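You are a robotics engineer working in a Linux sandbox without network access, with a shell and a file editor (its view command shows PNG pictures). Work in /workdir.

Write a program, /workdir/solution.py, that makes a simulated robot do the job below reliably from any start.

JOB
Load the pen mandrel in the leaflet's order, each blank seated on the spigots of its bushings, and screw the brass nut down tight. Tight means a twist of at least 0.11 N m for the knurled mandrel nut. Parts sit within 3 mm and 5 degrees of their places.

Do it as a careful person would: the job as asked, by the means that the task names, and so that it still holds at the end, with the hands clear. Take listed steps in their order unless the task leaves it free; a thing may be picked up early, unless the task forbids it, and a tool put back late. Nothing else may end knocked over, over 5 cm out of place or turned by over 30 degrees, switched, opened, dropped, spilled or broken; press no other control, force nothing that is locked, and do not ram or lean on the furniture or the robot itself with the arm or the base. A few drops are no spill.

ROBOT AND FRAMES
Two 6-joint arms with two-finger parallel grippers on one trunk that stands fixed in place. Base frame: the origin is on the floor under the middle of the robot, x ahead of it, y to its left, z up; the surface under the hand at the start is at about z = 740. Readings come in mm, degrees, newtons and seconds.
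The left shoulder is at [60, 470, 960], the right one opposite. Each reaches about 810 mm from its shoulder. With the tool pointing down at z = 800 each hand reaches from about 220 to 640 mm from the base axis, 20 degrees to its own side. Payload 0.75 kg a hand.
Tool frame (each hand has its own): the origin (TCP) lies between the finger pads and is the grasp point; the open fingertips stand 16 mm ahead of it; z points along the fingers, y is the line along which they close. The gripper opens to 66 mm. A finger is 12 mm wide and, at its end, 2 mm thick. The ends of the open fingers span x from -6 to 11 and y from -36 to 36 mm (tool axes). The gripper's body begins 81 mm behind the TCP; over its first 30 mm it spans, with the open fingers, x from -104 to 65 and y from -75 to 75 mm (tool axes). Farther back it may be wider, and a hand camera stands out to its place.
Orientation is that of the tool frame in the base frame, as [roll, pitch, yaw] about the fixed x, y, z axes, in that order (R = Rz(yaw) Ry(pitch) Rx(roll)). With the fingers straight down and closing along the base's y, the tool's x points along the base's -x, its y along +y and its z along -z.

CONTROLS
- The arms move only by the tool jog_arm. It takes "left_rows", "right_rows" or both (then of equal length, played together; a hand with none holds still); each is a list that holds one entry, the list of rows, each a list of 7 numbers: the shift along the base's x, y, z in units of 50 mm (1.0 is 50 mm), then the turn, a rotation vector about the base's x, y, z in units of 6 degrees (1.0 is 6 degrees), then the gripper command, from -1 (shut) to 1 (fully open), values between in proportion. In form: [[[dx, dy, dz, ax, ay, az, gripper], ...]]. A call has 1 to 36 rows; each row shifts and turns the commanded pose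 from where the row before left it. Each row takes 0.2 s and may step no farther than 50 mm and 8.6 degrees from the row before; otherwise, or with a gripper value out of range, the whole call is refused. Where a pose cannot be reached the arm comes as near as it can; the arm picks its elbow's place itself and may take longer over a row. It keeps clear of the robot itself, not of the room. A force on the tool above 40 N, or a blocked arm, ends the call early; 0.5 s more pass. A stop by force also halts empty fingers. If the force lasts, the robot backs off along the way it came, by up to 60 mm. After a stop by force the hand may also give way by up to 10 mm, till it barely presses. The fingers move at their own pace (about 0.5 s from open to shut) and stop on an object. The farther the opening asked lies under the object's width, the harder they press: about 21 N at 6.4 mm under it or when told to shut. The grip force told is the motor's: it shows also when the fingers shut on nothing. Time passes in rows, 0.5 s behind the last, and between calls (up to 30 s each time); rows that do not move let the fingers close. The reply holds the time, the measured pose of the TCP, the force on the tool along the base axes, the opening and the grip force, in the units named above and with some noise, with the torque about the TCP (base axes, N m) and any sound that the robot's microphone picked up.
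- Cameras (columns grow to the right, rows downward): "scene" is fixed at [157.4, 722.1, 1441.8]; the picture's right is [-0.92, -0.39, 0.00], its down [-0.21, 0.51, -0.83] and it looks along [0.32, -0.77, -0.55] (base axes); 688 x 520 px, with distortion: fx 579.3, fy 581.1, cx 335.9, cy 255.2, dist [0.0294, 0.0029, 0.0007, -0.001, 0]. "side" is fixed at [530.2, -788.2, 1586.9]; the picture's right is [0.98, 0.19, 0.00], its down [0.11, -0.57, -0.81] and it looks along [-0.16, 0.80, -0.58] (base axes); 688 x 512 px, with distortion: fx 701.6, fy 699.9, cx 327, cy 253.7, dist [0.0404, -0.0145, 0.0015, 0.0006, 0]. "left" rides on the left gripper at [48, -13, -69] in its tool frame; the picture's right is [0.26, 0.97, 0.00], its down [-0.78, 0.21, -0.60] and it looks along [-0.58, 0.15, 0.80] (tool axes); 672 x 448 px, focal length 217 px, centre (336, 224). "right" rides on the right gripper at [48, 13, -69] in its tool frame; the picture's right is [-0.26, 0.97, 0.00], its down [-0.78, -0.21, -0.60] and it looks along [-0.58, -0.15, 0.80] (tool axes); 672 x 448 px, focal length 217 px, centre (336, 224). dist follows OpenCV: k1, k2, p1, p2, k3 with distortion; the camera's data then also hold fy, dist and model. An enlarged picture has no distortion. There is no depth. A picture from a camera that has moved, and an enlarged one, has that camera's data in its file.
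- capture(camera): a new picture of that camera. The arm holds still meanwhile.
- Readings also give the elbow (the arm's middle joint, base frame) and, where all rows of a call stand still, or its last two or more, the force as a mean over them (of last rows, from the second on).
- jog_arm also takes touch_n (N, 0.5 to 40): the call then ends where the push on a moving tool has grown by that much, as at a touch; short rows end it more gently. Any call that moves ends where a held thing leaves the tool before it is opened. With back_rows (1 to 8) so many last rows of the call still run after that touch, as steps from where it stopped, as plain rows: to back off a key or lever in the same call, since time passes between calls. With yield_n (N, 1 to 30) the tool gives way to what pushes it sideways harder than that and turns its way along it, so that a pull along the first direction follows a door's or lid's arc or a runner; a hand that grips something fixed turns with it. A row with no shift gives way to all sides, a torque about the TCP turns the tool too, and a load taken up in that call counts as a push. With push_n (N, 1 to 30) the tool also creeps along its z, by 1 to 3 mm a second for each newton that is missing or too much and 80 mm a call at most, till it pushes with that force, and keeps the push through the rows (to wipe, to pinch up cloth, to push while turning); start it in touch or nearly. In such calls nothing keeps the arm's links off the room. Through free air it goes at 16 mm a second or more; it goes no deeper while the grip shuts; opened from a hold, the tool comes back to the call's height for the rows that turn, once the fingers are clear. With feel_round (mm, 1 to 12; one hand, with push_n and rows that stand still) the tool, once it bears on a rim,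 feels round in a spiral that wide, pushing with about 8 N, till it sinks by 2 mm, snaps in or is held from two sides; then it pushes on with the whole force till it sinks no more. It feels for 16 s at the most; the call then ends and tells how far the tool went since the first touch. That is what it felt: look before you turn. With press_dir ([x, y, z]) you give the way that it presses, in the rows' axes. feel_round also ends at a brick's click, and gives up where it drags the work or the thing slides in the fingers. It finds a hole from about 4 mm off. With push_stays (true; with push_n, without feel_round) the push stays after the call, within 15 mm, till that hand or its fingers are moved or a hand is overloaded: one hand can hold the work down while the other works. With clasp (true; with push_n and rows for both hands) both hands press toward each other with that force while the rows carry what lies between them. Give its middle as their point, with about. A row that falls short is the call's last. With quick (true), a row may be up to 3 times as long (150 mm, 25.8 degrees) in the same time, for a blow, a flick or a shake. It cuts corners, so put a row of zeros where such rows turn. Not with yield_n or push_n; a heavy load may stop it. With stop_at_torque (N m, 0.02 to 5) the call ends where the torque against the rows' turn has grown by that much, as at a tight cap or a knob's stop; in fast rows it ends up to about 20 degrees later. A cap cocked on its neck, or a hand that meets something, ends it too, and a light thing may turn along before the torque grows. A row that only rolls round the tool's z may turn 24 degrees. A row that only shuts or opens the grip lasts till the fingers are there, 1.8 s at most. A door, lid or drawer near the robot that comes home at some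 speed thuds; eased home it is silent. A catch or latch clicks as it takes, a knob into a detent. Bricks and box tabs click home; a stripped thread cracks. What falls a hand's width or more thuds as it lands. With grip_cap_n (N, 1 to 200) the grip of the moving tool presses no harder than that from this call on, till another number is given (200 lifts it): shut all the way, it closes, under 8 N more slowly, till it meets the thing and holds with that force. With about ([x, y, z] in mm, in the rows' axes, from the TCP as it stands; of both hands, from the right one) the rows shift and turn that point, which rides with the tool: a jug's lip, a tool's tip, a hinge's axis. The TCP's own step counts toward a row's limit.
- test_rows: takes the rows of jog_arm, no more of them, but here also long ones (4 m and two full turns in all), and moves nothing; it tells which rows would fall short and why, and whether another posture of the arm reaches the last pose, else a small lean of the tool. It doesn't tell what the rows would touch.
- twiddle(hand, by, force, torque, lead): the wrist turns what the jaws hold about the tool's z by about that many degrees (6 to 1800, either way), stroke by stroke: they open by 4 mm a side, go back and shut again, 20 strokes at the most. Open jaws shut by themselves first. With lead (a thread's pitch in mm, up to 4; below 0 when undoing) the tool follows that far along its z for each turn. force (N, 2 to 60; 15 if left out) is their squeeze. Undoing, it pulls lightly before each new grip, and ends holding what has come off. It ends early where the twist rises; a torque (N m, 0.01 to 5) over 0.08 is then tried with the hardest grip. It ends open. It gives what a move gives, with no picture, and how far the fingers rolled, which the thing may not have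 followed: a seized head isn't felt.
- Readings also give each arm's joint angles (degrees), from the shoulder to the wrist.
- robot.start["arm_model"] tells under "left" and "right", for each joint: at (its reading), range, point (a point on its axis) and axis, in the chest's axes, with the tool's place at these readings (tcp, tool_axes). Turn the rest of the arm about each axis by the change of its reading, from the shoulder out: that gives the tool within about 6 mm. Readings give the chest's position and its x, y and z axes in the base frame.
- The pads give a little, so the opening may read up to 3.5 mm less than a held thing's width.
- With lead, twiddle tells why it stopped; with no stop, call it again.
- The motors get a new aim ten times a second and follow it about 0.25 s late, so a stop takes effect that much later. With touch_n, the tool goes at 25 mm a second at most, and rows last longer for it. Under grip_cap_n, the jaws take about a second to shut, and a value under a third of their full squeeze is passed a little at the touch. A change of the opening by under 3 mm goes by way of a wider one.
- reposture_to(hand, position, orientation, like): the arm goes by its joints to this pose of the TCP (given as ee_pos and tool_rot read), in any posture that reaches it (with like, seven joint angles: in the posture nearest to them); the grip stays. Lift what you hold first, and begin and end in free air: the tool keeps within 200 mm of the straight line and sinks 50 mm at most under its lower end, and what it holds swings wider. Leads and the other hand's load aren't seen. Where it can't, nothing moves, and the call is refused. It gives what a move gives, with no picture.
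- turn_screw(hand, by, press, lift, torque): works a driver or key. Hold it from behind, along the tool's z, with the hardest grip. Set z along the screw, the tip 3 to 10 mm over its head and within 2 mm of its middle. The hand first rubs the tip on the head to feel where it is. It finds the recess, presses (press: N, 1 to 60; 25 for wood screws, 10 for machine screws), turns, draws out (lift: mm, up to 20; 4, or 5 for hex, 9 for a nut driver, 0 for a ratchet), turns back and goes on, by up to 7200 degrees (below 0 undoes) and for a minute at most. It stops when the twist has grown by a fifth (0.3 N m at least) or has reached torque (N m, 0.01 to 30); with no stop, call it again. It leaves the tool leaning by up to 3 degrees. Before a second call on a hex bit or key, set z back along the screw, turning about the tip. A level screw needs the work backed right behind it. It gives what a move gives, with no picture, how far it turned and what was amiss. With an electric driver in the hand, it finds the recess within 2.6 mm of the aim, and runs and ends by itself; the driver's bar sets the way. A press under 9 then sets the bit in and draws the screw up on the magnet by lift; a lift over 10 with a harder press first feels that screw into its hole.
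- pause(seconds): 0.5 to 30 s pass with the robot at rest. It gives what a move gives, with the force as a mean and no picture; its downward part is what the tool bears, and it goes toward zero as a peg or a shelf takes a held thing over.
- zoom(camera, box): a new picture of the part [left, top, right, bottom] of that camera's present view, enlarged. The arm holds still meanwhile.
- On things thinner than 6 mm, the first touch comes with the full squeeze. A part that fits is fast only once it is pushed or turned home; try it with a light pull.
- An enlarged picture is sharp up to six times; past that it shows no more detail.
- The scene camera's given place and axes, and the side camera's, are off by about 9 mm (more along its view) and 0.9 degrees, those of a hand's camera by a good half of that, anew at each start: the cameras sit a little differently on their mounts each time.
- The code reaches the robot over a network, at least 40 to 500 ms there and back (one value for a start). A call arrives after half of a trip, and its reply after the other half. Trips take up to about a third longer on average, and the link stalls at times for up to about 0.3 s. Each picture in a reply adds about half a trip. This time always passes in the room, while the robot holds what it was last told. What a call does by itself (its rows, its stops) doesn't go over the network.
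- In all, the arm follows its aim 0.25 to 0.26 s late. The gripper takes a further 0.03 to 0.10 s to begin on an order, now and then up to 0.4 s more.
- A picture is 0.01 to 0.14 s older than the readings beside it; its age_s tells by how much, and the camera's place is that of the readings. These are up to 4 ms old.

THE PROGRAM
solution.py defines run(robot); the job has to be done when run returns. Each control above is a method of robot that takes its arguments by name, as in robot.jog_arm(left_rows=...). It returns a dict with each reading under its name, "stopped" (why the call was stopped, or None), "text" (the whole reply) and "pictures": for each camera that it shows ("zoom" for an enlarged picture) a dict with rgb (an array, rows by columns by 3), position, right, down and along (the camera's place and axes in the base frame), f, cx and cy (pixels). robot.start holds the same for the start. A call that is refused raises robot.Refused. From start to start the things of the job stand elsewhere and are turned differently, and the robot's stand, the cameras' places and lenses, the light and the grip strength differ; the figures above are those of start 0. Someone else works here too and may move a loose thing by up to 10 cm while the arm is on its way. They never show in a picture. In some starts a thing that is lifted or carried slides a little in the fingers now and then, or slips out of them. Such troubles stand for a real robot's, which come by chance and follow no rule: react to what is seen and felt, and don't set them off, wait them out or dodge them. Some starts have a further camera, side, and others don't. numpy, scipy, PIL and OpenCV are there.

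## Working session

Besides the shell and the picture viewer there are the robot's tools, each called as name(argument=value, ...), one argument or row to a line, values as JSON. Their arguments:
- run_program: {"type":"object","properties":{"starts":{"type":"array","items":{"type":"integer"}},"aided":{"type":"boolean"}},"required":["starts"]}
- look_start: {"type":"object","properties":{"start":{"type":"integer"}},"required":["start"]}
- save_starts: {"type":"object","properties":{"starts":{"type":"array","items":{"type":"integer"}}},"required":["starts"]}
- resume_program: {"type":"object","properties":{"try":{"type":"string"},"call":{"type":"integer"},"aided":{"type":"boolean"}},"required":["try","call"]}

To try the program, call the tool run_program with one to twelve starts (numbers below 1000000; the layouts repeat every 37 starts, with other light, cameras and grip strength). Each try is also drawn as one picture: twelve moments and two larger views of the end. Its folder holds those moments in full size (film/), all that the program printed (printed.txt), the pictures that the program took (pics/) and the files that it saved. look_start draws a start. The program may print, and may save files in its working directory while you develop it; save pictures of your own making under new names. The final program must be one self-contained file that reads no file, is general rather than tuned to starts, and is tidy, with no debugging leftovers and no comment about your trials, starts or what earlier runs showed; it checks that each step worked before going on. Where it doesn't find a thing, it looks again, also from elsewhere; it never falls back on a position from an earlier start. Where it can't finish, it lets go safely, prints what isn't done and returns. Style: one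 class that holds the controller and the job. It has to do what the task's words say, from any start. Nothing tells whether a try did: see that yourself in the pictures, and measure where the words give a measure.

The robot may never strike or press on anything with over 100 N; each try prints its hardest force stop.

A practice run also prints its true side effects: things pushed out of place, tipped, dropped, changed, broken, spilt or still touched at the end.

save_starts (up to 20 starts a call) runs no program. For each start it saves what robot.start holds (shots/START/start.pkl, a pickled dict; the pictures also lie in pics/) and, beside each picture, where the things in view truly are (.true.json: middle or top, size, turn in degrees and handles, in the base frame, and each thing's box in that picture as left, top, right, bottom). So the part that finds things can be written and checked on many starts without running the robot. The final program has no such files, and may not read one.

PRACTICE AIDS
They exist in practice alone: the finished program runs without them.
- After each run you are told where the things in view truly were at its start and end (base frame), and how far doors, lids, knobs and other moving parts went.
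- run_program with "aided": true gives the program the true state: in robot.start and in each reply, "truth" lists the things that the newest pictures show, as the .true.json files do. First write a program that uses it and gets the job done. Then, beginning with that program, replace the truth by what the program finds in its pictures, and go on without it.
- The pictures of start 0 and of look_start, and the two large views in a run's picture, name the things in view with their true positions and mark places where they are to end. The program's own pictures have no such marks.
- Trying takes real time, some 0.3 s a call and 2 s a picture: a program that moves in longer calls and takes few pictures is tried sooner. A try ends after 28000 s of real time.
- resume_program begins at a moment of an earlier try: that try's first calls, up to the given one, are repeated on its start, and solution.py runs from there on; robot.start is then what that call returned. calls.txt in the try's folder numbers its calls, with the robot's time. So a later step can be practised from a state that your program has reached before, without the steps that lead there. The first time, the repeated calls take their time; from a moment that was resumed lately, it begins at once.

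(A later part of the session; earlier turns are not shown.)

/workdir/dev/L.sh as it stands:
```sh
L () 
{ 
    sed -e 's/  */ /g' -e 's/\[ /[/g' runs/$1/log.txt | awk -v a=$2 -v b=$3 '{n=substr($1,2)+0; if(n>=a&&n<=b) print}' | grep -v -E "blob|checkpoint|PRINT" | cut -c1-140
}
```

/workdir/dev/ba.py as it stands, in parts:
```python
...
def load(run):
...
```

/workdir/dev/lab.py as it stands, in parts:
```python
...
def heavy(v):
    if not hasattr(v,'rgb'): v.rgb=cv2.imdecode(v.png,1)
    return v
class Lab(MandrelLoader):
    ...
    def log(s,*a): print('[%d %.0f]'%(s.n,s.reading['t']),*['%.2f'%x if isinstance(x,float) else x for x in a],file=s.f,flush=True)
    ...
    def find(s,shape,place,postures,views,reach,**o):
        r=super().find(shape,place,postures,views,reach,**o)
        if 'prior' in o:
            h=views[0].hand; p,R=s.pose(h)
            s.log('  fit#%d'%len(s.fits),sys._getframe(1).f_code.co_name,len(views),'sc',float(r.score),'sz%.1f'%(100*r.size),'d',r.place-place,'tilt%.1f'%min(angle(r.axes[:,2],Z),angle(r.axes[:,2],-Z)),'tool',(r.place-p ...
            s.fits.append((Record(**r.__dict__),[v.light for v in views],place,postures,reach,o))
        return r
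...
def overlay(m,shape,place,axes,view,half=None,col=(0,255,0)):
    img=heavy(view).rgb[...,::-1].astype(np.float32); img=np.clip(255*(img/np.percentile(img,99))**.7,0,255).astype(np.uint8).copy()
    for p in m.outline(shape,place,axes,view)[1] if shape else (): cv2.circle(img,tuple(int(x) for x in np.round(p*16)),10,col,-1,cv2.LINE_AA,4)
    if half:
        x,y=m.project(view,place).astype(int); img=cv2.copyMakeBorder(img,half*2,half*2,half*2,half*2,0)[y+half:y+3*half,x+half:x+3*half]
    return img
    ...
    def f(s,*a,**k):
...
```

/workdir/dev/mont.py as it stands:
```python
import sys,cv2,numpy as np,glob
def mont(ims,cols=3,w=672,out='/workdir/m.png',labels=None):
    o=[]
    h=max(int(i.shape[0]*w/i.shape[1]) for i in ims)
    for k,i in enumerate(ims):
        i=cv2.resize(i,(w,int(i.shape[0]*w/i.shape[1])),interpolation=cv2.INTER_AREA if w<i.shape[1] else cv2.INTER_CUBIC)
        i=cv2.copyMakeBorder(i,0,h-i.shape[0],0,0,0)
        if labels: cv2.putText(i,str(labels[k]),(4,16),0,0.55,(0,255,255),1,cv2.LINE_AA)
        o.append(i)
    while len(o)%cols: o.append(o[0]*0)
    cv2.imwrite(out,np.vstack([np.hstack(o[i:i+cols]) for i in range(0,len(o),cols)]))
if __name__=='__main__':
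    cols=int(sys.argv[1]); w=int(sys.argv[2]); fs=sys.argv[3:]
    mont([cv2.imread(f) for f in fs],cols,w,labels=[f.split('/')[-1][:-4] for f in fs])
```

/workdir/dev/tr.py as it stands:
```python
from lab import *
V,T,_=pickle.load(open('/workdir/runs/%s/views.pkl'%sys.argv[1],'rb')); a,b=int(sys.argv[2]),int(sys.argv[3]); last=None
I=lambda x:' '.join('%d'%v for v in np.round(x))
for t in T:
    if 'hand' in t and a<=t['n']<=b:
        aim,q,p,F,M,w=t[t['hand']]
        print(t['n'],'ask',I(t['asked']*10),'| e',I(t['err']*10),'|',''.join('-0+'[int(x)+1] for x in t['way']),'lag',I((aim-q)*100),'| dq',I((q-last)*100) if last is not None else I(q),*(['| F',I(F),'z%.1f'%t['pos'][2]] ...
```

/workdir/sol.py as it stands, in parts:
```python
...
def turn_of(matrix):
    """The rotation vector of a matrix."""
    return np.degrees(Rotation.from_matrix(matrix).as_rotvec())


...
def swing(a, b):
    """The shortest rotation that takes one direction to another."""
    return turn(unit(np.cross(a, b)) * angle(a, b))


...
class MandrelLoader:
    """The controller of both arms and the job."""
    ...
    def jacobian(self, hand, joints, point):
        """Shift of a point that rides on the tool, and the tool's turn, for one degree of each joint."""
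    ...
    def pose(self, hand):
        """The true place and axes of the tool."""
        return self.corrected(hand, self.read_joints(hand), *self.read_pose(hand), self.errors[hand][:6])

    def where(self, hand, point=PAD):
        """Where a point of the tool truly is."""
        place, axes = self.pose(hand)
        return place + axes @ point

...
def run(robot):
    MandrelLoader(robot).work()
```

```bash
cd /workdir/dev; cat > vf.py <<'E'
from lab import *
from mont import mont
m=MandrelLoader.__new__(MandrelLoader); ims=[];lab=[]
for a in sys.argv[1:]:
    if 'start' in a: run=a; F=pickle.load(open('/workdir/runs/%s/fits.pkl'%run,'rb')); continue
    r,views=F[int(a)][:2]; v=views[-1]; ims.append(overlay(m,r.shape,r.place,r.axes,v)); lab.append('%s #%s %.2f'%(run[9:],a,r.score))
mont(ims,3,448,labels=lab)
E
python3 vf.py 037_start47 31 32 33 037_start53 16 17 18 037_start71 30 31 32; grep -h PLAN ../runs/037_start53/log.txt | sed -n 3,4p;  grep -h PLAN ../runs/037_start71/log.txt | sed -n 3,8p; python3 tr.py 037_start44 483 510 F
```

```text
[218 396] PLAN purple blank left (0, 70, 0) 0.91  up0.0
[376 694] PLAN purple blank left (0, 50, 0) 0.66  up0.0
[288 371] PLAN purple blank left (0, 80, 0) 1.10  up-0.0
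[361 448] PLAN middle bushing right (75, 30, 0) 0.54  up1.0
[469 551] PLAN yellow blank right (0, 80, 0) 0.85  up0.0
[613 773] PLAN yellow blank right (0, 80, 0) 0.63  up0.0
[752 1001] PLAN yellow blank right (0, 80, 0) 0.63  up-0.0
[892 1231] PLAN yellow blank right (0, 80, 0) 0.63  up0.0
483 ask -6 -26 -64 | e 4 14 62 | 00++-- lag -28 67 72 50 -19 -59 | dq 42 34 81 57 37 -83 | F 18 20 6 z875.4
484 ask -4 -14 -63 | e 1 18 57 | 00++-- lag -28 56 61 -13 -9 -35 | dq 11 -31 108 177 -123 -86 | F 18 22 5 z874.8
485 ask -1 -18 -59 | e 2 18 55 | 00++-- lag -31 51 70 14 -7 -60 | dq 14 -27 77 100 -103 -58 | F 20 25 5 z874.5
486 ask -2 -18 -56 | e 1 20 53 | 00++-- lag -28 39 89 26 -31 -54 | dq 11 -15 47 68 -63 -61 | F 21 25 6 z874.2
487 ask -1 -20 18 | e -3 6 -17 | 0-0-0+ lag -48 -69 29 72 34 -36 | dq 31 -29 -9 -243 -44 325 | F 20 26 -3 z874.2
488 ask 3 -6 17 | e -3 4 -18 | 0-0--+ lag -37 -72 22 22 5 25 | dq 20 -11 -1 -103 -41 166 | F 19 24 -4 z874.1
489 ask 3 -4 18 | e -3 3 -18 | 0-0--+ lag -26 -75 14 -40 -9 100 | dq 9 -7 7 -26 -26 52 | F 21 25 -3 z874.2
490 ask 3 -3 18 | e -4 5 -19 | 0000-+ lag -23 -17 -10 -48 -4 108 | dq 6 -7 24 34 -38 17 | F 17 21 1 z874.1
491 ask 4 -5 18 | e -6 3 -20 | 0000-+ lag -19 -16 -10 6 -41 71 | dq 2 -2 0 -20 0 44 | F 16 20 0 z873.9
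492 ask 6 -3 -20 | e -6 3 20 | 000--+ lag -26 -11 -13 -42 -24 58 | dq 8 -5 3 -29 -21 37 | F 18 22 0 z873.9
493 ask 6 -3 -20 | e -5 2 20 | 000--+ lag -15 -11 -13 -73 -40 118 | dq -2 0 0 1 4 -21 | F 19 21 -1 z873.9
494 ask 5 -2 -20 | e -5 2 20 | 000--+ lag -15 -11 -13 -76 -44 116 | dq 0 0 0 0 0 0 | F 18 22 -2 z873.9
495 ask 5 -2 -20 | e -7 3 16 | 000--+ lag -22 -13 -14 -68 -38 77 | dq 7 2 1 -19 -14 50 | F 17 21 0 z873.4
496 ask 7 -3 -20 | e -7 3 20 | 000--+ lag -21 -8 -23 -71 -24 90 | dq 4 -5 9 0 -15 1 | F 18 22 -1 z873.4
497 ask 7 -3 -20 | e -7 3 18 | 00++-- lag -28 12 34 17 -6 -14 | dq 11 -20 63 97 -86 -41 | F 22 27 2 z873.2
498 ask 7 -3 -20 | e -7 6 20 | 00++-- lag -15 9 91 73 -83 -47 | dq -2 3 1 27 -1 -21 | F 21 25 2 z873.1
499 ask 7 -6 -20 | e -8 4 19 | 000--+ lag -18 11 20 -65 -40 38 | dq 2 -2 1 -21 -3 39 | F 19 24 0 z873.0
500 ask 3 0 26 | e -3 -1 -27 | 000+-- lag -21 13 13 67 -36 -61 | dq 3 -3 7 1 -15 -1 | F 17 22 0 z872.9
501 ask 3 1 26 | e -3 1 -26 | 000+-- lag -17 12 16 81 -37 -79 | dq 0 2 -3 0 3 7 | F 17 22 -3 z872.9
502 ask 3 -1 26 | e -3 1 -25 | 000+-- lag -17 13 17 88 -43 -87 | dq 0 -1 -1 -2 1 2 | F 17 22 0 z873.0
503 ask 3 -1 26 | e -4 2 -26 | 000+-- lag -13 13 3 35 -46 -47 | dq -4 0 13 60 -3 -48 | F 20 24 0 z873.0
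504 ask 4 -2 26 | e -5 2 -26 | 000+-- lag -12 12 4 55 -61 -70 | dq -1 1 -1 1 3 5 | F 16 20 0 z873.0
505 ask 5 -2 -20 | e -1 -1 19 | 000-00 lag -17 14 14 -5 -7 -23 | dq 5 -2 -9 -63 -3 8 | F 18 22 -1 z872.9
506 ask 1 1 -20 | e -3 -2 19 | 000-0+ lag -22 13 22 -3 -7 -27 | dq 5 0 -9 -50 0 93 | F 17 22 -1 z872.8
507 ask 3 2 -20 | e -3 -2 21 | 000-00 lag -18 15 19 -45 -4 17 | dq 1 -2 2 -1 -4 -5 | F 19 23 -2 z872.8
508 ask 3 2 -20 | e -2 -3 18 | 000-00 lag -21 15 21 -28 2 6 | dq 4 0 -2 -28 -6 9 | F 19 22 1 z872.6
509 ask 8 -11 29 | e -10 4 -28 | 0-0-0+ lag -27 -87 25 -12 10 1 | dq 10 -12 -4 -110 -8 116 | F 24 28 -5 z872.7
```

View /workdir/m.png

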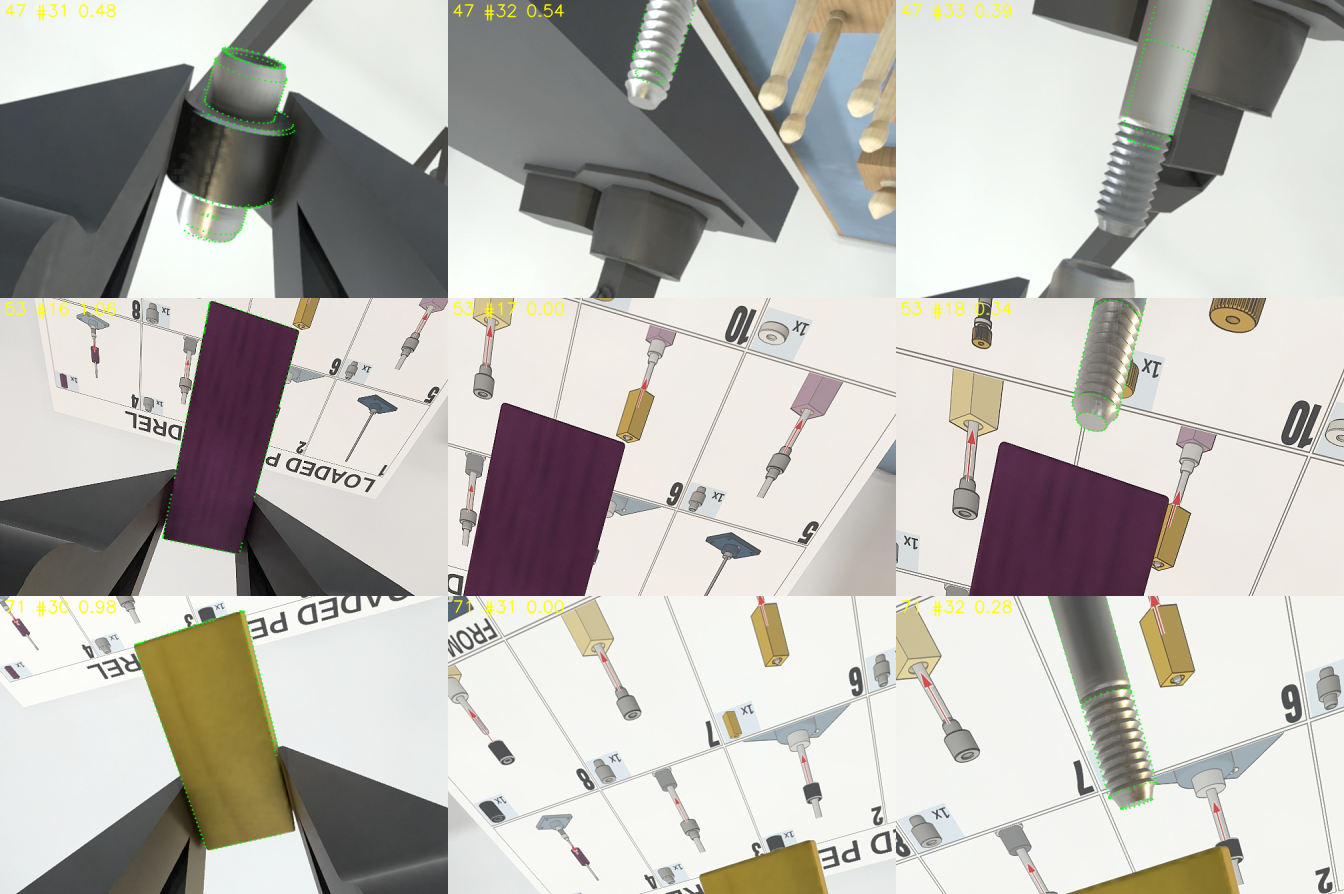

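```bash
cd /workdir; . dev/L.sh; L 037_start44 395 488 | tail -14| cut -c1-130; cd dev;  python3 tr.py 037_start44 466 482 F | cut -c1-110; python3 - <<'E'
from lab import *
V,T,_=pickle.load(open('/workdir/runs/037_start44/views.pkl','rb'))
for t in T:
    if t['n'] in(466,472,476,483,509,510,511): a,q,p,F,M,w=t['right']; print(t['n'],q,p,F,M,w)
E
```

```text
[418 486] glide 8 err [-0.9 -0.5 -0.4] tilt0.8
[419 486] fit#29 refit 2 sc 0.85 sz-0.3 d [-0.2 0.4 0.4] tilt0.3 tool [21. 1.4 32.2]
[431 496] glide 12 err [0.2 0.9 -0.2] tilt1.2
[438 502] glide 6 err [1.2 1.1 -2.8] tilt1.8
[441 510] fit#30 look_in_hand 1 sc 0.66 sz-0.5 d [1.3 3.5 -2.4] tilt11.3 tool [8.1 -1.2 23.3]
[443 512] fit#31 look_in_hand 1 sc 0.68 sz-0.0 d [-0.5 0.1 -0. ] tilt1.2 tool [8. -0.7 23.4]
[444 512] fit#32 see_tip 1 sc 0.85 sz-0.0 d [0.5 1.7 1.9] tilt0.0 tool [48.2 -0.8 57.5]
[452 520] glide 8 err [-0.6 0.3 -1. ] tilt1.1
[453 520] fit#33 see_tip 2 sc 0.84 sz-0.2 d [0.1 -0.1 0.2] tilt0.0 tool [33.1 -1.1 43.1]
[454 520] fit#34 look_in_hand 1 sc 0.63 sz0.2 d [-0.2 -1.5 1.1] tilt1.0 tool [8.1 -0.5 21.5]
[464 528] glide 10 err [-0.3 0.5 0.7] tilt1.5
[470 533] glide 6 err [0.6 0.1 1.1] tilt0.4
[470 533] feel True 16 err [0.6 0.1 -6.9] stall 1 5.07 F [-6.1, -6.4, 0.3] rimz 939.49
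[486 546] glide 16 err [0.1 2. 7.7] tilt9.2
466 ask -4 -7 -20 | e -9 -4 -7 | 0+0-++ lag -16 80 -3 -48 4 49 | dq 39 33 71 51 51 -77 | F -2 -1 1 z939.7
467 ask 9 4 -20 | e 5 0 9 | 0+0+-- lag -15 65 10 45 -24 -63 | dq 0 20 -13 -2 -27 14 | F -3 -3 1 z938.6
468 ask -5 0 -20 | e -1 -5 2 | 0+--+0 lag -15 66 -46 -14 10 -5 | dq 0 28 -37 -46 59 -10 | F -8 -6 -2 z936.8
469 ask 1 5 -20 | e -2 -2 2 | 0+-0+0 lag -15 69 -61 -15 27 -9 | dq 0 26 -14 1 10 4 | F -7 -5 0 z935.0
470 ask 2 2 -20 | e 6 1 -4 | 0+0+-- lag -13 56 -22 26 -12 -36 | dq -2 27 1 17 -21 -17 | F -6 -6 0 z932.6
471 ask -6 -1 -90 | e -8 10 11 | 0+0++- lag -17 66 -24 -5 26 -47 | dq 4 82 3 50 9 -58 | F -5 -4 1 z924.8
472 ask 8 -10 -90 | e 11 7 18 | 0+0--- lag -17 69 -14 -52 -4 2 | dq 0 70 -7 -20 -35 -109 | F -4 -2 2 z917.6
473 ask -11 -7 -90 | e 1 16 33 | 00++-- lag -25 17 110 36 -53 -62 | dq 8 7 127 138 -125 -93 | F 2 3 4 z911.9
474 ask -1 -16 -90 | e -1 22 25 | 0++--- lag -40 83 45 -54 25 -16 | dq 23 34 51 8 -86 -91 | F -1 3 4 z905.4
475 ask 1 -22 -90 | e 1 30 45 | 00++-- lag -26 15 118 -6 -45 -86 | dq 9 10 96 111 -133 -22 | F 6 7 6 z900.9
476 ask -1 -30 -90 | e -3 38 37 | 00++-- lag -37 21 58 -69 26 -60 | dq 20 -6 139 130 -170 -95 | F 8 9 7 z895.6
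477 ask 3 -38 -90 | e -4 36 28 | 00+--- lag -53 22 76 -55 23 -26 | dq 36 -1 106 4 -157 -108 | F 10 13 5 z889.3
478 ask 4 -36 -90 | e -1 38 51 | 00++-- lag -52 47 70 2 36 -65 | dq 35 -25 123 47 -196 -10 | F 12 15 6 z885.5
479 ask 1 -38 -90 | e 0 36 37 | 00++-- lag -49 21 110 50 -7 -85 | dq 31 4 81 0 -143 -4 | F 14 16 4 z880.2
480 ask 0 -36 -90 | e -5 26 73 | 0+0-0+ lag -40 132 5 -69 34 -39 | dq 22 -11 16 -111 -44 140 | F 10 13 7 z878.
481 ask 5 -26 -84 | e 0 24 57 | 00++-- lag -36 52 79 20 -13 -44 | dq 19 -28 127 120 -174 -86 | F 16 19 6 z875.
482 ask 0 -24 -65 | e 6 26 64 | 00++-- lag -34 58 78 11 -8 10 | dq 17 -33 85 82 -121 -107 | F 16 19 6 z875.6
466 [ 39.3  32.8  71.4  51.4  51.4 -76.9] [447.4  10.9 973.7] [-1.8, -1.3, 1.4] [-0.02, -0.11, 0.0] 19.3
472 [ 39.3  35.3  70.8  51.4  51.3 -78.6] [449.6  12.7 951.7] [-4.0, -2.0, 2.3] [0.09, 0.12, 0.0] 19.3
476 [ 39.9  35.7  74.9  55.2  46.2 -81.6] [448.2  15.2 929.6] [7.5, 8.8, 6.9] [-0.17, 0.04, 0.02] 19.3
483 [ 41.6  34.4  81.1  57.   36.9 -83.3] [447.   13.5 909.4] [18.2, 20.1, 6.5] [-0.05, -0.07, 0.03] 19.3
509 [ 43.1  32.7  84.3  55.5  30.9 -77. ] [445.8  12.  906.8] [23.9, 28.3, -5.3] [0.25, -0.14, -0.15] 19.2
510 [ 43.3  32.6  84.3  55.2  30.6 -76.2] [446.1  12.6 907.5] [1.5, 2.7, -1.2] [-0.08, 0.02, -0.02] 19.2
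511 [ 43.3  32.6  84.2  55.1  30.5 -76. ] [446.2  12.8 907.7] [0.1, 2.5, -1.1] [-0.04, -0.07, -0.12] 19.2
```

```bash
cd /workdir; cd dev; python3 vf.py 037_start44 30 31 34; cat > t33.py <<'E'
from lab import *
np.set_printoptions(precision=2)
m=MandrelLoader.__new__(MandrelLoader)
for run,h in(('037_start44','right'),('037_start43','left'),('037_start93','left')):
    T=[t for t in pickle.load(open('/workdir/runs/%s/views.pkl'%run,'rb'))[1]]
    X=[];Yv=[]
    for a,b in zip(T,T[1:]):
        if b.get('hand')!=h or a.get('hand')!=h or b['n']!=a['n']+1: continue
        r=[]
        for t in(a,b):
            aim,q,p,F,M,w=t[h]; J=m.jacobian(h,q,np.zeros(3)); tau=J[:3].T@F*180/np.pi/1000+J[3:].T@M; r.append((aim-q,tau))
        # undo retrim
        dq=a[h][1]-prev[h][1] if 'prev' in globals() and prev['n']==a['n']-1 else None
        prev=a
        if dq is None: continue
        still=np.abs(dq)<0.08
        X.append(np.where(still,r[1][0]-r[0][0],np.nan)); Yv.append(r[1][1]-r[0][1])
    X=np.array(X);Yv=np.array(Yv); print(run,len(X))
    for j in range(6):
        k=~np.isnan(X[:,j]); x,y=X[k,j],Yv[k,j]; s=x@y/(x@x); print('  j',j,k.sum(),'Nm/deg %.2f'%s,'resid(deg) %.2f'%(1.48*np.median(np.abs(y-s*x))/abs(s)),'corr %.2f'%np.corrcoef(x,y)[0,1],'sd x %.2f'%x.std())
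E
python3 t33.py
```

```text
037_start44 164
  j 0 139 Nm/deg 1.61 resid(deg) 0.32 corr 0.09 sd x 0.03
  j 1 88 Nm/deg -0.91 resid(deg) 0.58 corr -0.38 sd x 0.35
  j 2 55 Nm/deg -1.80 resid(deg) 0.56 corr -0.49 sd x 0.33
  j 3 30 Nm/deg 0.03 resid(deg) 8.76 corr 0.05 sd x 0.46
  j 4 26 Nm/deg -0.42 resid(deg) 1.23 corr -0.02 sd x 0.24
  j 5 36 Nm/deg -0.04 resid(deg) 1.71 corr -0.26 sd x 0.45
037_start43 593
  j 0 544 Nm/deg -0.37 resid(deg) 1.10 corr -0.04 sd x 0.04
  j 1 311 Nm/deg -0.75 resid(deg) 0.82 corr -0.27 sd x 0.35
  j 2 244 Nm/deg -2.34 resid(deg) 0.42 corr -0.57 sd x 0.30
  j 3 111 Nm/deg -0.20 resid(deg) 0.62 corr -0.31 sd x 0.21
  j 4 82 Nm/deg -0.02 resid(deg) 36.41 corr -0.01 sd x 0.35
  j 5 201 Nm/deg -0.08 resid(deg) 0.78 corr -0.30 sd x 0.27
037_start93 574
  j 0 511 Nm/deg -1.10 resid(deg) 0.50 corr -0.11 sd x 0.06
  j 1 317 Nm/deg -0.87 resid(deg) 0.92 corr -0.26 sd x 0.33
  j 2 206 Nm/deg -2.10 resid(deg) 0.45 corr -0.55 sd x 0.34
  j 3 85 Nm/deg -0.10 resid(deg) 1.79 corr -0.16 sd x 0.34
  j 4 75 Nm/deg -0.25 resid(deg) 3.40 corr -0.08 sd x 0.43
  j 5 115 Nm/deg -0.06 resid(deg) 0.93 corr -0.26 sd x 0.33
```

View /workdir/m.png

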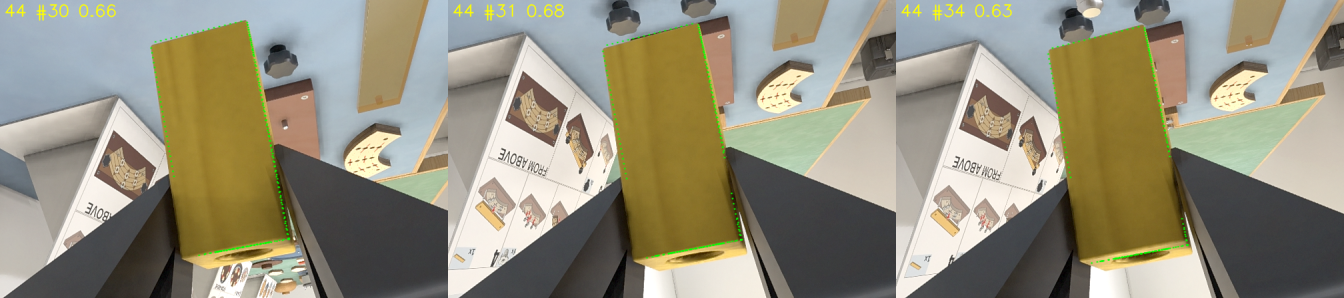

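```bash
cd /workdir/dev; cat > t34.py <<'E'
from lab import *
import glob,re
m=MandrelLoader.__new__(MandrelLoader); rows=[]
for d in sorted(glob.glob('/workdir/runs/03[67]_start*')):
    F=pickle.load(open(d+'/fits.pkl','rb')); names={int(a):b for a,b in re.findall(r'fit#(\d+) (\w+)',open(d+'/log.txt').read())}
    for i,(r,views,place,postures,reach,o) in enumerate(F):
        if names[i]!='look_in_hand': continue
        v=heavy(views[0]); fs=[m.find(r.shape,place,[p],[v],reach,**o) for p in postures]
        t=[turn_of(swing(postures[0][:,2],f.axes[:,2]))@v.pose[1][:,1] for f in fs]; sc=[f.score for f in fs]
        old=turn_of(swing(postures[0][:,2],r.axes[:,2]))@v.pose[1][:,1]
        rows.append((old,t[0],sc[0],r.score))
        if abs(old)>3.5 or max(sc)>sc[0]+0.04 or sc[0]<0.42: print(d[-11:],i,'r%.1f h%.0f'%(r.shape.radius,r.shape.high),'old %.1f %.2f |'%(old,r.score),' '.join('%.1f %.2f |'%x for x in zip(t,sc)))
        del v.rgb,v.edges,v.soft_edges
rows=np.array(rows); print(len(rows),np.percentile(np.abs(rows[:,1]),[50,90,99]))
E
python3 t34.py | head -40
```

```text
036_start56 23 r7.8 h12 old 4.5 0.58 | 4.5 0.58 | -0.4 0.51 | 4.6 0.58 |
037_start44 30 r9.9 h22 old 10.8 0.66 | 0.7 0.67 | -5.1 0.50 | 10.8 0.66 |
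037_start44 31 r9.9 h22 old 0.0 0.68 | 0.0 0.68 | -10.0 0.72 | 0.3 0.76 |
037_start44 34 r9.9 h22 old -0.7 0.63 | 0.1 0.65 | -9.8 0.80 | -0.7 0.63 |
037_start45 23 r7.8 h12 old 0.6 0.41 | 0.6 0.41 | -3.4 0.31 | 3.9 0.40 |
037_start45 26 r7.8 h12 old 0.5 0.39 | 0.5 0.39 | -4.8 0.32 | 3.0 0.39 |
037_start71 9 r7.8 h9 old 0.9 0.48 | 0.9 0.48 | -12.7 0.54 | 5.9 0.87 |
037_start71 12 r7.8 h9 old 0.5 0.47 | 0.5 0.47 | -6.3 0.41 | 4.8 0.88 |
037_start71 16 r9.9 h26 old 1.3 0.72 | 1.3 0.72 | -1.8 0.97 | 1.0 0.81 |
037_start71 19 r9.9 h26 old -1.2 0.71 | -1.2 0.71 | -3.1 0.97 | 0.4 0.71 |
037_start71 51 r9.9 h22 old -1.9 0.81 | -0.6 0.56 | -1.9 0.81 | 2.7 0.55 |
037_start78 14 r7.8 h9 old 0.3 0.55 | 0.3 0.55 | 0.3 0.50 | 3.2 0.63 |
037_start93 23 r7.8 h12 old 0.8 0.52 | 0.8 0.52 | -0.1 0.50 | 1.4 0.56 |
240 [0.2 0.8 2.3]
```

```bash
cd /workdir; ls; wc -l src/*.py; cat src/00_head.py src/05_init.py src/10_arm.py src/20_move.py
```

```text
__pycache__
a.txt
alltruth.txt
b.txt
build.py
dev
m.png
m1.png
m2.png
m_scene0.png
m_scene1.png
m_scene2.png
m_scene3.png
pics
runs
shots
sol.py
solution.py
src
start0
truth_util.py
  146 src/00_head.py
   19 src/05_init.py
   68 src/10_arm.py
  119 src/20_move.py
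  106 src/30_calib.py
  124 src/40_fit.py
   87 src/50_map.py
  105 src/60_room.py
  136 src/70_stock.py
  220 src/75_plan.py
  177 src/80_handle.py
  199 src/85_nut.py
 1506 total
"""Loads the pen mandrel in the leaflet's order and screws the brass nut down tight.

Lengths are in millimetres and angles in degrees. The hand cameras survey the table and calibrate the arms; each
part is found by fitting its outline to enlarged pictures, threaded on the rod by sight and checked in its seat.
"""
from itertools import product
from types import SimpleNamespace as Record

import cv2
import numpy as np
from scipy import ndimage, optimize, spatial
from scipy.spatial.transform import Rotation

HANDS = ("left", "right")
SIDE = {"left": 1, "right": -1}
OTHER = {"left": "right", "right": "left"}
X, Y, Z = UPRIGHT = np.eye(3)

# The arm: upper arm with its offset, forearm, wrist to TCP; the joints' working ranges and friction bands.
UPPER, FOREARM, HAND = np.array([59.55, 0.0, 300.0]), 300.0, 199.7
TOOL_AXES = np.array([[0.0, 0, 1], [0, 1, 0], [-1, 0, 0]])
JOINT_RANGE = np.array([[-120, 120], [-90, 66], [34, 168], [-165, 165], [15, 119], [-165, 165]])
FRICTION = np.array([0.43, 0.62, 0.52, 0.35, 0.25, 0.38])

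# The gripper in its tool frame: a finger as planes (y counted outward from its pad), the body as boxes.
FULL_OPEN = 66.0
PAD = np.array([2.0, 0.0, 10.0])
FINGER = np.array([[0, -1, -0.06, -1.0], [0, 0.94, 0.34, 7.5], [0, 1, 0, 26], [-0.92, 0, 0.4, 9.2],
                   [0.94, 0, 0.34, 12.5], [1, 0, 0, 31], [0, 0, 1, 16], [0, 0, -1, 75]])
BODY = np.array([[[-24, -78, -100], [20, 78, -72]], [[-38, -45, -160], [32, 45, -85]],
                 [[-104, -23, -145], [-35, 23, -93]], [[20, -27, -112], [66, 27, -68]]])
CORNERS = np.array([corner for box in BODY for corner in product(*box.T)])
STAND = np.array([167.0, 0.0, 985.0])  # the hands stay ahead of this x or above this z

# The table, the map of it, and the poses (x, y, z, heading, lean) from which the left hand surveys it.
TABLE = 740.0
MAP_CORNER, MAP_CELLS, CELL = np.array([150.0, -480.0]), (320, 480), 2.0
SURVEY = [(300, 340, 1030, 20, -10), (450, 330, 1020, -50, 0), (460, 200, 1020, 10, 10), (380, 170, 1010, -115, 0),
          (270, 220, 1060, 0, 30), (240, 90, 1010, 10, -5), (370, 40, 1015, -10, 15), (300, -20, 1010, -105, 20),
          (320, 150, 1010, -50, -15)]
PARK = (260, 460, 1110, 0, 0)

# The mandrel and the peg boards, with heights over the table.
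PLATE, BOARD, PEGS = (70, 90, 8), (200, 60, 18), (-72, -24, 24, 72)
COLLAR_TOP, PEG_TOP, ROD_LENGTH, ROD_RADIUS, THREAD, PITCH = 30.0, 40.0, 171.0, 3.0, 11.0, 1.0


def turn(vector):
    """The matrix of a rotation vector."""
    return cv2.Rodrigues(np.radians(np.asarray(vector, float)))[0]


def turn_of(matrix):
    """The rotation vector of a matrix."""
    return np.degrees(Rotation.from_matrix(matrix).as_rotvec())


def norm(vectors):
    return np.linalg.norm(vectors, axis=-1)


def unit(vectors):
    return vectors / np.maximum(norm(vectors), 1e-9)[..., None]


def angle(a, b):
    return np.degrees(np.arctan2(norm(np.cross(a, b)), np.sum(a * b, -1)))


def swing(a, b):
    """The shortest rotation that takes one direction to another."""
    return turn(unit(np.cross(a, b)) * angle(a, b))


def level(heading):
    """The level unit vector with this heading."""
    return np.array([np.cos(np.radians(heading)), np.sin(np.radians(heading)), 0.0])


def heading_of(vector):
    return np.degrees(np.arctan2(vector[1], vector[0]))


def attitude(heading, lean=0.0):
    """Tool axes with the fingers leaning from straight down toward the heading, the camera behind them."""
    return turn(Z * heading) @ turn(Y * (90 - lean)) @ TOOL_AXES


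def solid(profile, bore=0.0, square=False, **facts):
    """A round or square solid with this profile of (radius, height) pairs, and the points of its edges."""
    profile = np.array(profile, float)
    low, high = profile[[0, -1], 1]
    mouths = [(bore + 0.5, low), (bore, low + 0.5), (bore, high - 0.5), (bore + 0.5, high)] if bore else []
    points, tangents = [], []
    for radius, height in mouths + ([] if square else list(profile)):
        spokes = np.array([level(heading) for heading in np.linspace(0, 360, int(radius * 6) + 8, endpoint=False)])
        points.append(radius * spokes + height * Z)
        tangents.append(np.cross(Z, spokes))
    if square:
        corners = np.array([[-1, 1, 0], [1, 1, 0], [1, 1, 0], [-1, 1, 0]]) * profile[0, 0]
        corners[:, 2] = low, low, high, high
        for quarter, a, b in ((turn(Z * 90 * n), *corners[i:i + 2]) for n in range(4) for i in range(3)):
            points.append(np.linspace(a, b, int(norm(b - a)))[1:-1] @ quarter)
            tangents.append(np.tile(unit(b - a) @ quarter, (len(points[-1]), 1)))
    walls = [(r0, z0, z1) for (r0, z0), (r1, z1) in zip(profile, profile[1:]) if r0 == r1 and not square]
    return Record(profile=profile, bore=bore, square=square, walls=walls, low=low, high=high,
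                  radius=profile[:, 0].max(), points=np.vstack(points), tangents=np.vstack(tangents), **facts)


# Each part: its colour, the stretch of its axis that is gripped, and the stretch that counts in the stack.
SHAPES = {
    "spacer": solid([(7.15, -7), (7.5, -6.65), (7.5, 6.65), (7.15, 7)], 3.3,
                    colour="grey", grip=(-7, 7), stack=(-7, 7), sided=False),
    "end bushing": solid([(7.4, -9), (7.8, -8.6), (7.8, 1.6), (7.4, 2), (4.8, 2), (4.8, 7.5), (4.2, 9)], 3.3,
                         colour="grey", grip=(-9, 2), stack=(-9, 2), sided=True),
    "middle bushing": solid([(4.2, -12.5), (4.8, -11), (4.8, -5.5), (7.4, -5.5), (7.8, -5.1), (7.8, 5.1), (7.4, 5.5),
                             (4.8, 5.5), (4.8, 11), (4.2, 12.5)], 3.3,
                            colour="grey", grip=(-5.5, 5.5), stack=(-5.5, 5.5), sided=False),
    "purple blank": solid([(9.95, -26), (9.95, 26)], 5.2, True,
                          colour="purple", grip=(-26, 26), stack=(-26, 26), sided=False),
    "yellow blank": solid([(9.95, -22), (9.95, 22)], 5.2, True,
                          colour="yellow", grip=(-22, 22), stack=(-22, 22), sided=False),
    "washer": solid([(10.1, -2.5), (10.5, -2.1), (10.5, 2.1), (10.1, 2.5)], 3.3,
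                    colour="grey", grip=(-2.5, 2.5), stack=(-2.5, 2.5), sided=False),
    "nut": solid([(7, -8), (7, -3), (11.9, -3), (11.9, 7.2), (11.4, 8)], 2.9,
                 colour="yellow", grip=(-3, 8), stack=(-8, 8), sided=True),
}
SIZE_GIVE = 0.01
ROD_FOOT = solid([(17, -20), (17, -9), (9, -9), (9, -0.4), (8.6, 0), (ROD_RADIUS, 0), (ROD_RADIUS, 40)])

UPTURNED_BUSHING = solid(SHAPES["end bushing"].profile[::-1] * [1, -1], 3.3, grip=(-2, 9), stack=(-2, 9), sided=True)

# The leaflet's order from the collar up, each part shaped as it stands there.
ORDER = [(kind, SHAPES[kind]) for kind in ("spacer", "end bushing", "purple blank", "middle bushing", "yellow blank")]
ORDER += [("end bushing", UPTURNED_BUSHING)] + [(kind, SHAPES[kind]) for kind in ("spacer", "washer", "nut")]
LOADING_LEANS = (0, 8, 15, 22, 30, 35, 40, 50, 60, 70, 80)  # with these, the camera sees the rod under the part
ALL_LEANS = (*range(-140, -40, 10), -30, -15, *LOADING_LEANS, *range(90, 150, 10))
STEEPEST = 40  # leaning farther, the gripper's body would meet the table
APPROACH, HOVER, RELAY_COST = 50.0, 42.0, 2.5
SPIGOT, ATTEMPTS = 7.0, 10
NUT_GRIP, TIGHT = 10.5, 0.13  # the TCP's height over the nut's middle; the torque to reach, in N m


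class MandrelLoader:
    """The controller of both arms and the job."""

    def __init__(self, robot):
        self.robot = robot
        self.reading = robot.start
        self.errors = {hand: np.zeros(12) for hand in HANDS}
        self.aim = {hand: self.joints(hand) for hand in HANDS}
        self.trim = {hand: np.zeros(6) for hand in HANDS}
        self.sagging = {hand: True for hand in HANDS}
        self.opening = {hand: FULL_OPEN for hand in HANDS}
        self.creep = {hand: Record(moved=np.zeros(6), way=np.zeros(6), extra=np.zeros(6)) for hand in HANDS}
        self.held = {hand: None for hand in HANDS}
        self.loose, self.loaded, self.boards, self.surveys = [], [], [], []
        self.mandrel, self.relief = None, np.zeros(MAP_CELLS)
        self.clutter, self.off_table = np.zeros((0, 3)), np.zeros((0, 3))
        self.mounts = {}
        for hand in HANDS:
            view, (place, axes) = self.view_of(hand, robot.start["pictures"][hand]), self.read_pose(hand)
            self.mounts[hand] = Record(place=(view.place - place) @ axes, axes=axes.T @ view.axes,
                                       f=view.f, centre=view.centre, rgb=view.rgb)

    # ---------------------------------------------------------------- kinematics

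    @staticmethod
    def shoulder(hand):
        return np.array([60.0, 470.0 * SIDE[hand], 960.0])

    def forward(self, hand, joints):
        """Place and axes of the tool for six joint angles (counted alike for both arms)."""
        base = turn(Z * joints[0])
        forearm = base @ turn(Y * (joints[1] + joints[2] - 90))
        wrist = self.shoulder(hand) + base @ turn(Y * joints[1]) @ UPPER + FOREARM * forearm[:, 0]
        axes = forearm @ turn(X * joints[3]) @ turn(Y * joints[4]) @ turn(X * joints[5]) @ TOOL_AXES
        return wrist + HAND * axes[:, 2], axes

    def inverse(self, hand, place, axes, limits=JOINT_RANGE):
        """The joint angles of a pose, or None where it lies out of reach or beyond the limits."""
        wrist = place - HAND * axes[:, 2] - self.shoulder(hand)
        upper, bend = norm(UPPER), np.arctan2(UPPER[0], UPPER[2])
        cosine = (wrist @ wrist - upper ** 2 - FOREARM ** 2) / (2 * upper * FOREARM)
        if abs(cosine) > 1:
            return None
        elbow = np.arccos(cosine)
        lift = np.arctan2(norm(wrist[:2]), wrist[2]) - np.arctan2(FOREARM * np.sin(elbow), upper + FOREARM * cosine)
        arm = np.array([heading_of(wrist), np.degrees(lift - bend), np.degrees(elbow + bend)])
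        m = (turn(Z * arm[0]) @ turn(Y * (arm[1] + arm[2] - 90))).T @ axes @ TOOL_AXES.T
        joints = np.r_[arm, np.degrees([np.arctan2(m[1, 0], -m[2, 0]), np.arccos(np.clip(m[0, 0], -1, 1)),
                                        np.arctan2(m[0, 1], m[0, 2])])]
        return joints if ((joints >= limits[:, 0]) & (joints <= limits[:, 1])).all() else None

    def jacobian(self, hand, joints, point):
        """Shift of a point that rides on the tool, and the tool's turn, for one degree of each joint."""
        place, axes = self.forward(hand, joints)
        columns = []
        for step in np.eye(6) * 0.01:
            p, r = self.forward(hand, joints + step)
            columns.append(np.r_[p - place + (r - axes) @ point, turn_of(r @ axes.T)] / 0.01)
        return np.array(columns).T

    def read_joints(self, hand):
        joints = np.delete(self.reading[hand + "_joint angles"], 2)
        return joints * [-SIDE[hand], 1, 1, -SIDE[hand], 1, -SIDE[hand]]

    def read_pose(self, hand):
        axes = Rotation.from_euler("xyz", self.reading[hand + "_tool_rot"], degrees=True).as_matrix()
        return np.array(self.reading[hand + "_ee_pos"]), axes

    def corrected(self, hand, joints, place, axes, offsets):
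        """Where a frame that is read to ride on the hand truly is, given the joints' offsets."""
        read_place, read_axes = self.forward(hand, joints)
        true_place, true_axes = self.forward(hand, joints + offsets)
        change = true_axes @ read_axes.T
        return true_place + change @ (place - read_place), change @ axes

    def pose(self, hand):
        """The true place and axes of the tool."""
        return self.corrected(hand, self.read_joints(hand), *self.read_pose(hand), self.errors[hand][:6])

    def where(self, hand, point=PAD):
        """Where a point of the tool truly is."""
        place, axes = self.pose(hand)
        return place + axes @ point

    def joints(self, hand):
        """The true joint angles."""
        rough = self.read_joints(hand) + self.errors[hand][:6]
        fine = self.inverse(hand, *self.pose(hand), JOINT_RANGE + [-15, 15])
        return rough if fine is None or np.abs(fine - rough).max() > 0.5 else fine

    # ---------------------------------------------------------------- moving

    def call(self, name, **arguments):
        reply = getattr(self.robot, name)(**arguments)
        if "left_ee_pos" in reply:
            self.reading = reply
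        return reply

    def sag(self, hand, joints):
        """How far the joints hang past their command; from its first stop on, the robot makes up for the weight."""
        upper, forearm = np.sin(np.radians([joints[1] + 11, joints[1] + joints[2]])) * self.sagging[hand]
        return self.trim[hand] + [0, 0.9 * upper + 0.65 * forearm, 0.4 * forearm, 0, 0, 0]

    def command(self, hand, joints):
        """The pose to command for these true joint angles."""
        return self.forward(hand, joints - self.sag(hand, joints) - self.errors[hand][:6])

    def retrim(self, hand, change):
        """Takes note that the standing command means joint angles that differ so much from those assumed."""
        self.trim[hand], self.aim[hand] = self.trim[hand] + change, self.aim[hand] + change

    def rows_between(self, hand, start, goal, pace):
        """Rows that take the joints evenly from one set of true angles to another."""
        count = 1
        while True:
            poses = [self.command(hand, joints) for joints in np.linspace(start, goal, count + 1)]
            rows = np.array([[*((p1 - p0) / 50), *(turn_of(r1 @ r0.T) / 6)]
                             for (p0, r0), (p1, r1) in zip(poses, poses[1:])])
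            excess = max(norm(rows[:, :3]).max() / 0.8, norm(rows[:, 3:]).max() / 1.35,
                         np.abs(goal - start).max() / count / 9) / pace
            if excess <= 1:
                return rows.tolist()
            count = int(count * excess) + 1

    def play(self, hand, path, pace=1.0, rest=0, **options):
        """Commands a path of true joint angles. Tells whether a torque ended it; any other stop is a trouble."""
        rows = []
        for goal in path:
            rows += self.rows_between(hand, self.aim[hand], goal, pace)
            self.aim[hand] = goal
        rows += [[0.0] * 6] * rest
        grip = float(np.clip(2 * self.opening[hand] / FULL_OPEN - 1, -1, 1))
        for first in range(0, len(rows), 36):
            reply = self.call("jog_arm", **{hand + "_rows": [[row + [grip] for row in rows[first:first + 36]]]},
                              **options)
            if reply["stopped"] or "out of reach" in reply["text"]:
                self.aim[hand], self.trim[hand] = self.joints(hand), np.zeros(6)
                self.sagging[hand] &= not reply["stopped"]
                if "torque grew" in reply["text"]:
                    return True
                raise RuntimeError(f"the {hand} arm stopped: {reply['stopped'] or 'out of reach'}")
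        return False

    def set_opening(self, hand, width, **options):
        self.opening[hand] = min(width, FULL_OPEN)
        self.play(hand, [], rest=1, **options)
        return self.reading[hand + "_width"]

    def take_up_slack(self, hand):
        """In free air each joint rests within its friction band of the command: keeps the known command there."""
        lag = self.aim[hand] - self.joints(hand)
        self.retrim(hand, np.clip(lag, -FRICTION, FRICTION) - lag)

    def rise(self, hand, height):
        """Moves the hand straight up by so much (or down), as far as the arm reaches."""
        self.take_up_slack(hand)
        (place, axes), path = self.forward(hand, self.aim[hand]), []
        for share in np.linspace(0, 1, int(abs(height) / 15) + 2)[1:]:
            joints = self.inverse(hand, place + share * height * Z, axes, JOINT_RANGE + [-5, 5])
            if joints is None:
                break
            path.append(joints)
        self.play(hand, path)
        self.take_up_slack(hand)

    def nudge(self, hand, point, target, axes, care=1.0):
        """One short step of a point of the tool to a target, made against the joints' friction.

        A big joint jumps when it breaks loose, so the more care is asked, the more the wrist does in its stead.
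        """
        joints, creep = self.joints(hand), self.creep[hand]
        weights = np.array([2.0, 2.0, 1.0, 1.0, 1.0, 0.5])
        slopes = self.jacobian(hand, joints, point) * weights[:, None]
        miss = np.r_[target - self.where(hand, point), turn_of(axes @ self.pose(hand)[1].T)] * weights
        options = []
        for used in product((False, True), repeat=3):
            columns = slopes * np.r_[used, 1, 1, 1]
            step = np.linalg.solve(columns.T @ columns + 0.3 * np.eye(6), columns.T @ miss)
            jumps = np.where(step * creep.moved > 0.02, 0.08, 0.22)[:3] * used * norm(slopes.T)[:3]
            options.append((np.sum((miss - slopes @ step) ** 2) + care * np.sum(jumps ** 2), step))
        step = min(options, key=lambda option: option[0])[1]
        way = np.sign(step) * (np.abs(step) > 0.07)
        creep.extra *= way == creep.way
        resting = np.clip(self.aim[hand] - joints, -0.4 * FRICTION, 0.4 * FRICTION)
        self.play(hand, [joints + np.where(way == 0, resting, step + way * (FRICTION + creep.extra))])
        after = self.joints(hand)
        creep.moved, creep.way = after - joints, way
        going = creep.moved * way > np.maximum(0.1, 0.5 * np.abs(step))
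        self.retrim(hand, going * 0.6 * (after + way * FRICTION - self.aim[hand]))
        creep.extra = ~going * np.minimum(creep.extra + 0.3 * FRICTION, 2 * FRICTION)

    def land(self, hand, point, target, axes):
        """Lowers a point of the tool gently until it is near a target or bears. Returns how far short it is."""
        return self.glide(hand, point, target, axes, step=2, within=2, patience=4)

    def glide(self, hand, point, target, axes, step=3.0, within=0.7, patience=7):
        """Takes a point of the tool up or down to a target in short steps. Returns how far short it was stopped."""
        way, stalled = np.sign(target[2] - self.where(hand, point)[2]), 0
        for _ in range(int(abs(target[2] - self.where(hand, point)[2]) / step) + 5 + patience):
            place = self.where(hand, point)
            miss = target - place
            if way * miss[2] < max(within, 1) and norm(miss[:2]) < within or stalled >= patience:
                break
            aside = miss[:2] * 6 / max(norm(miss[:2]), 6)
            rise = np.clip(miss[2] if abs(miss[2]) < 2 else 0.7 * miss[2], -step, step)
            self.nudge(hand, point, place + np.r_[aside, rise], axes, 1.0 if abs(miss[2]) < 2.5 * step else 0.1)
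            stalled = (stalled + 1) * (way * miss[2] > 1.5 and way * (self.where(hand, point) - place)[2] < 0.4)
        return way * (target[2] - self.where(hand, point)[2])
```

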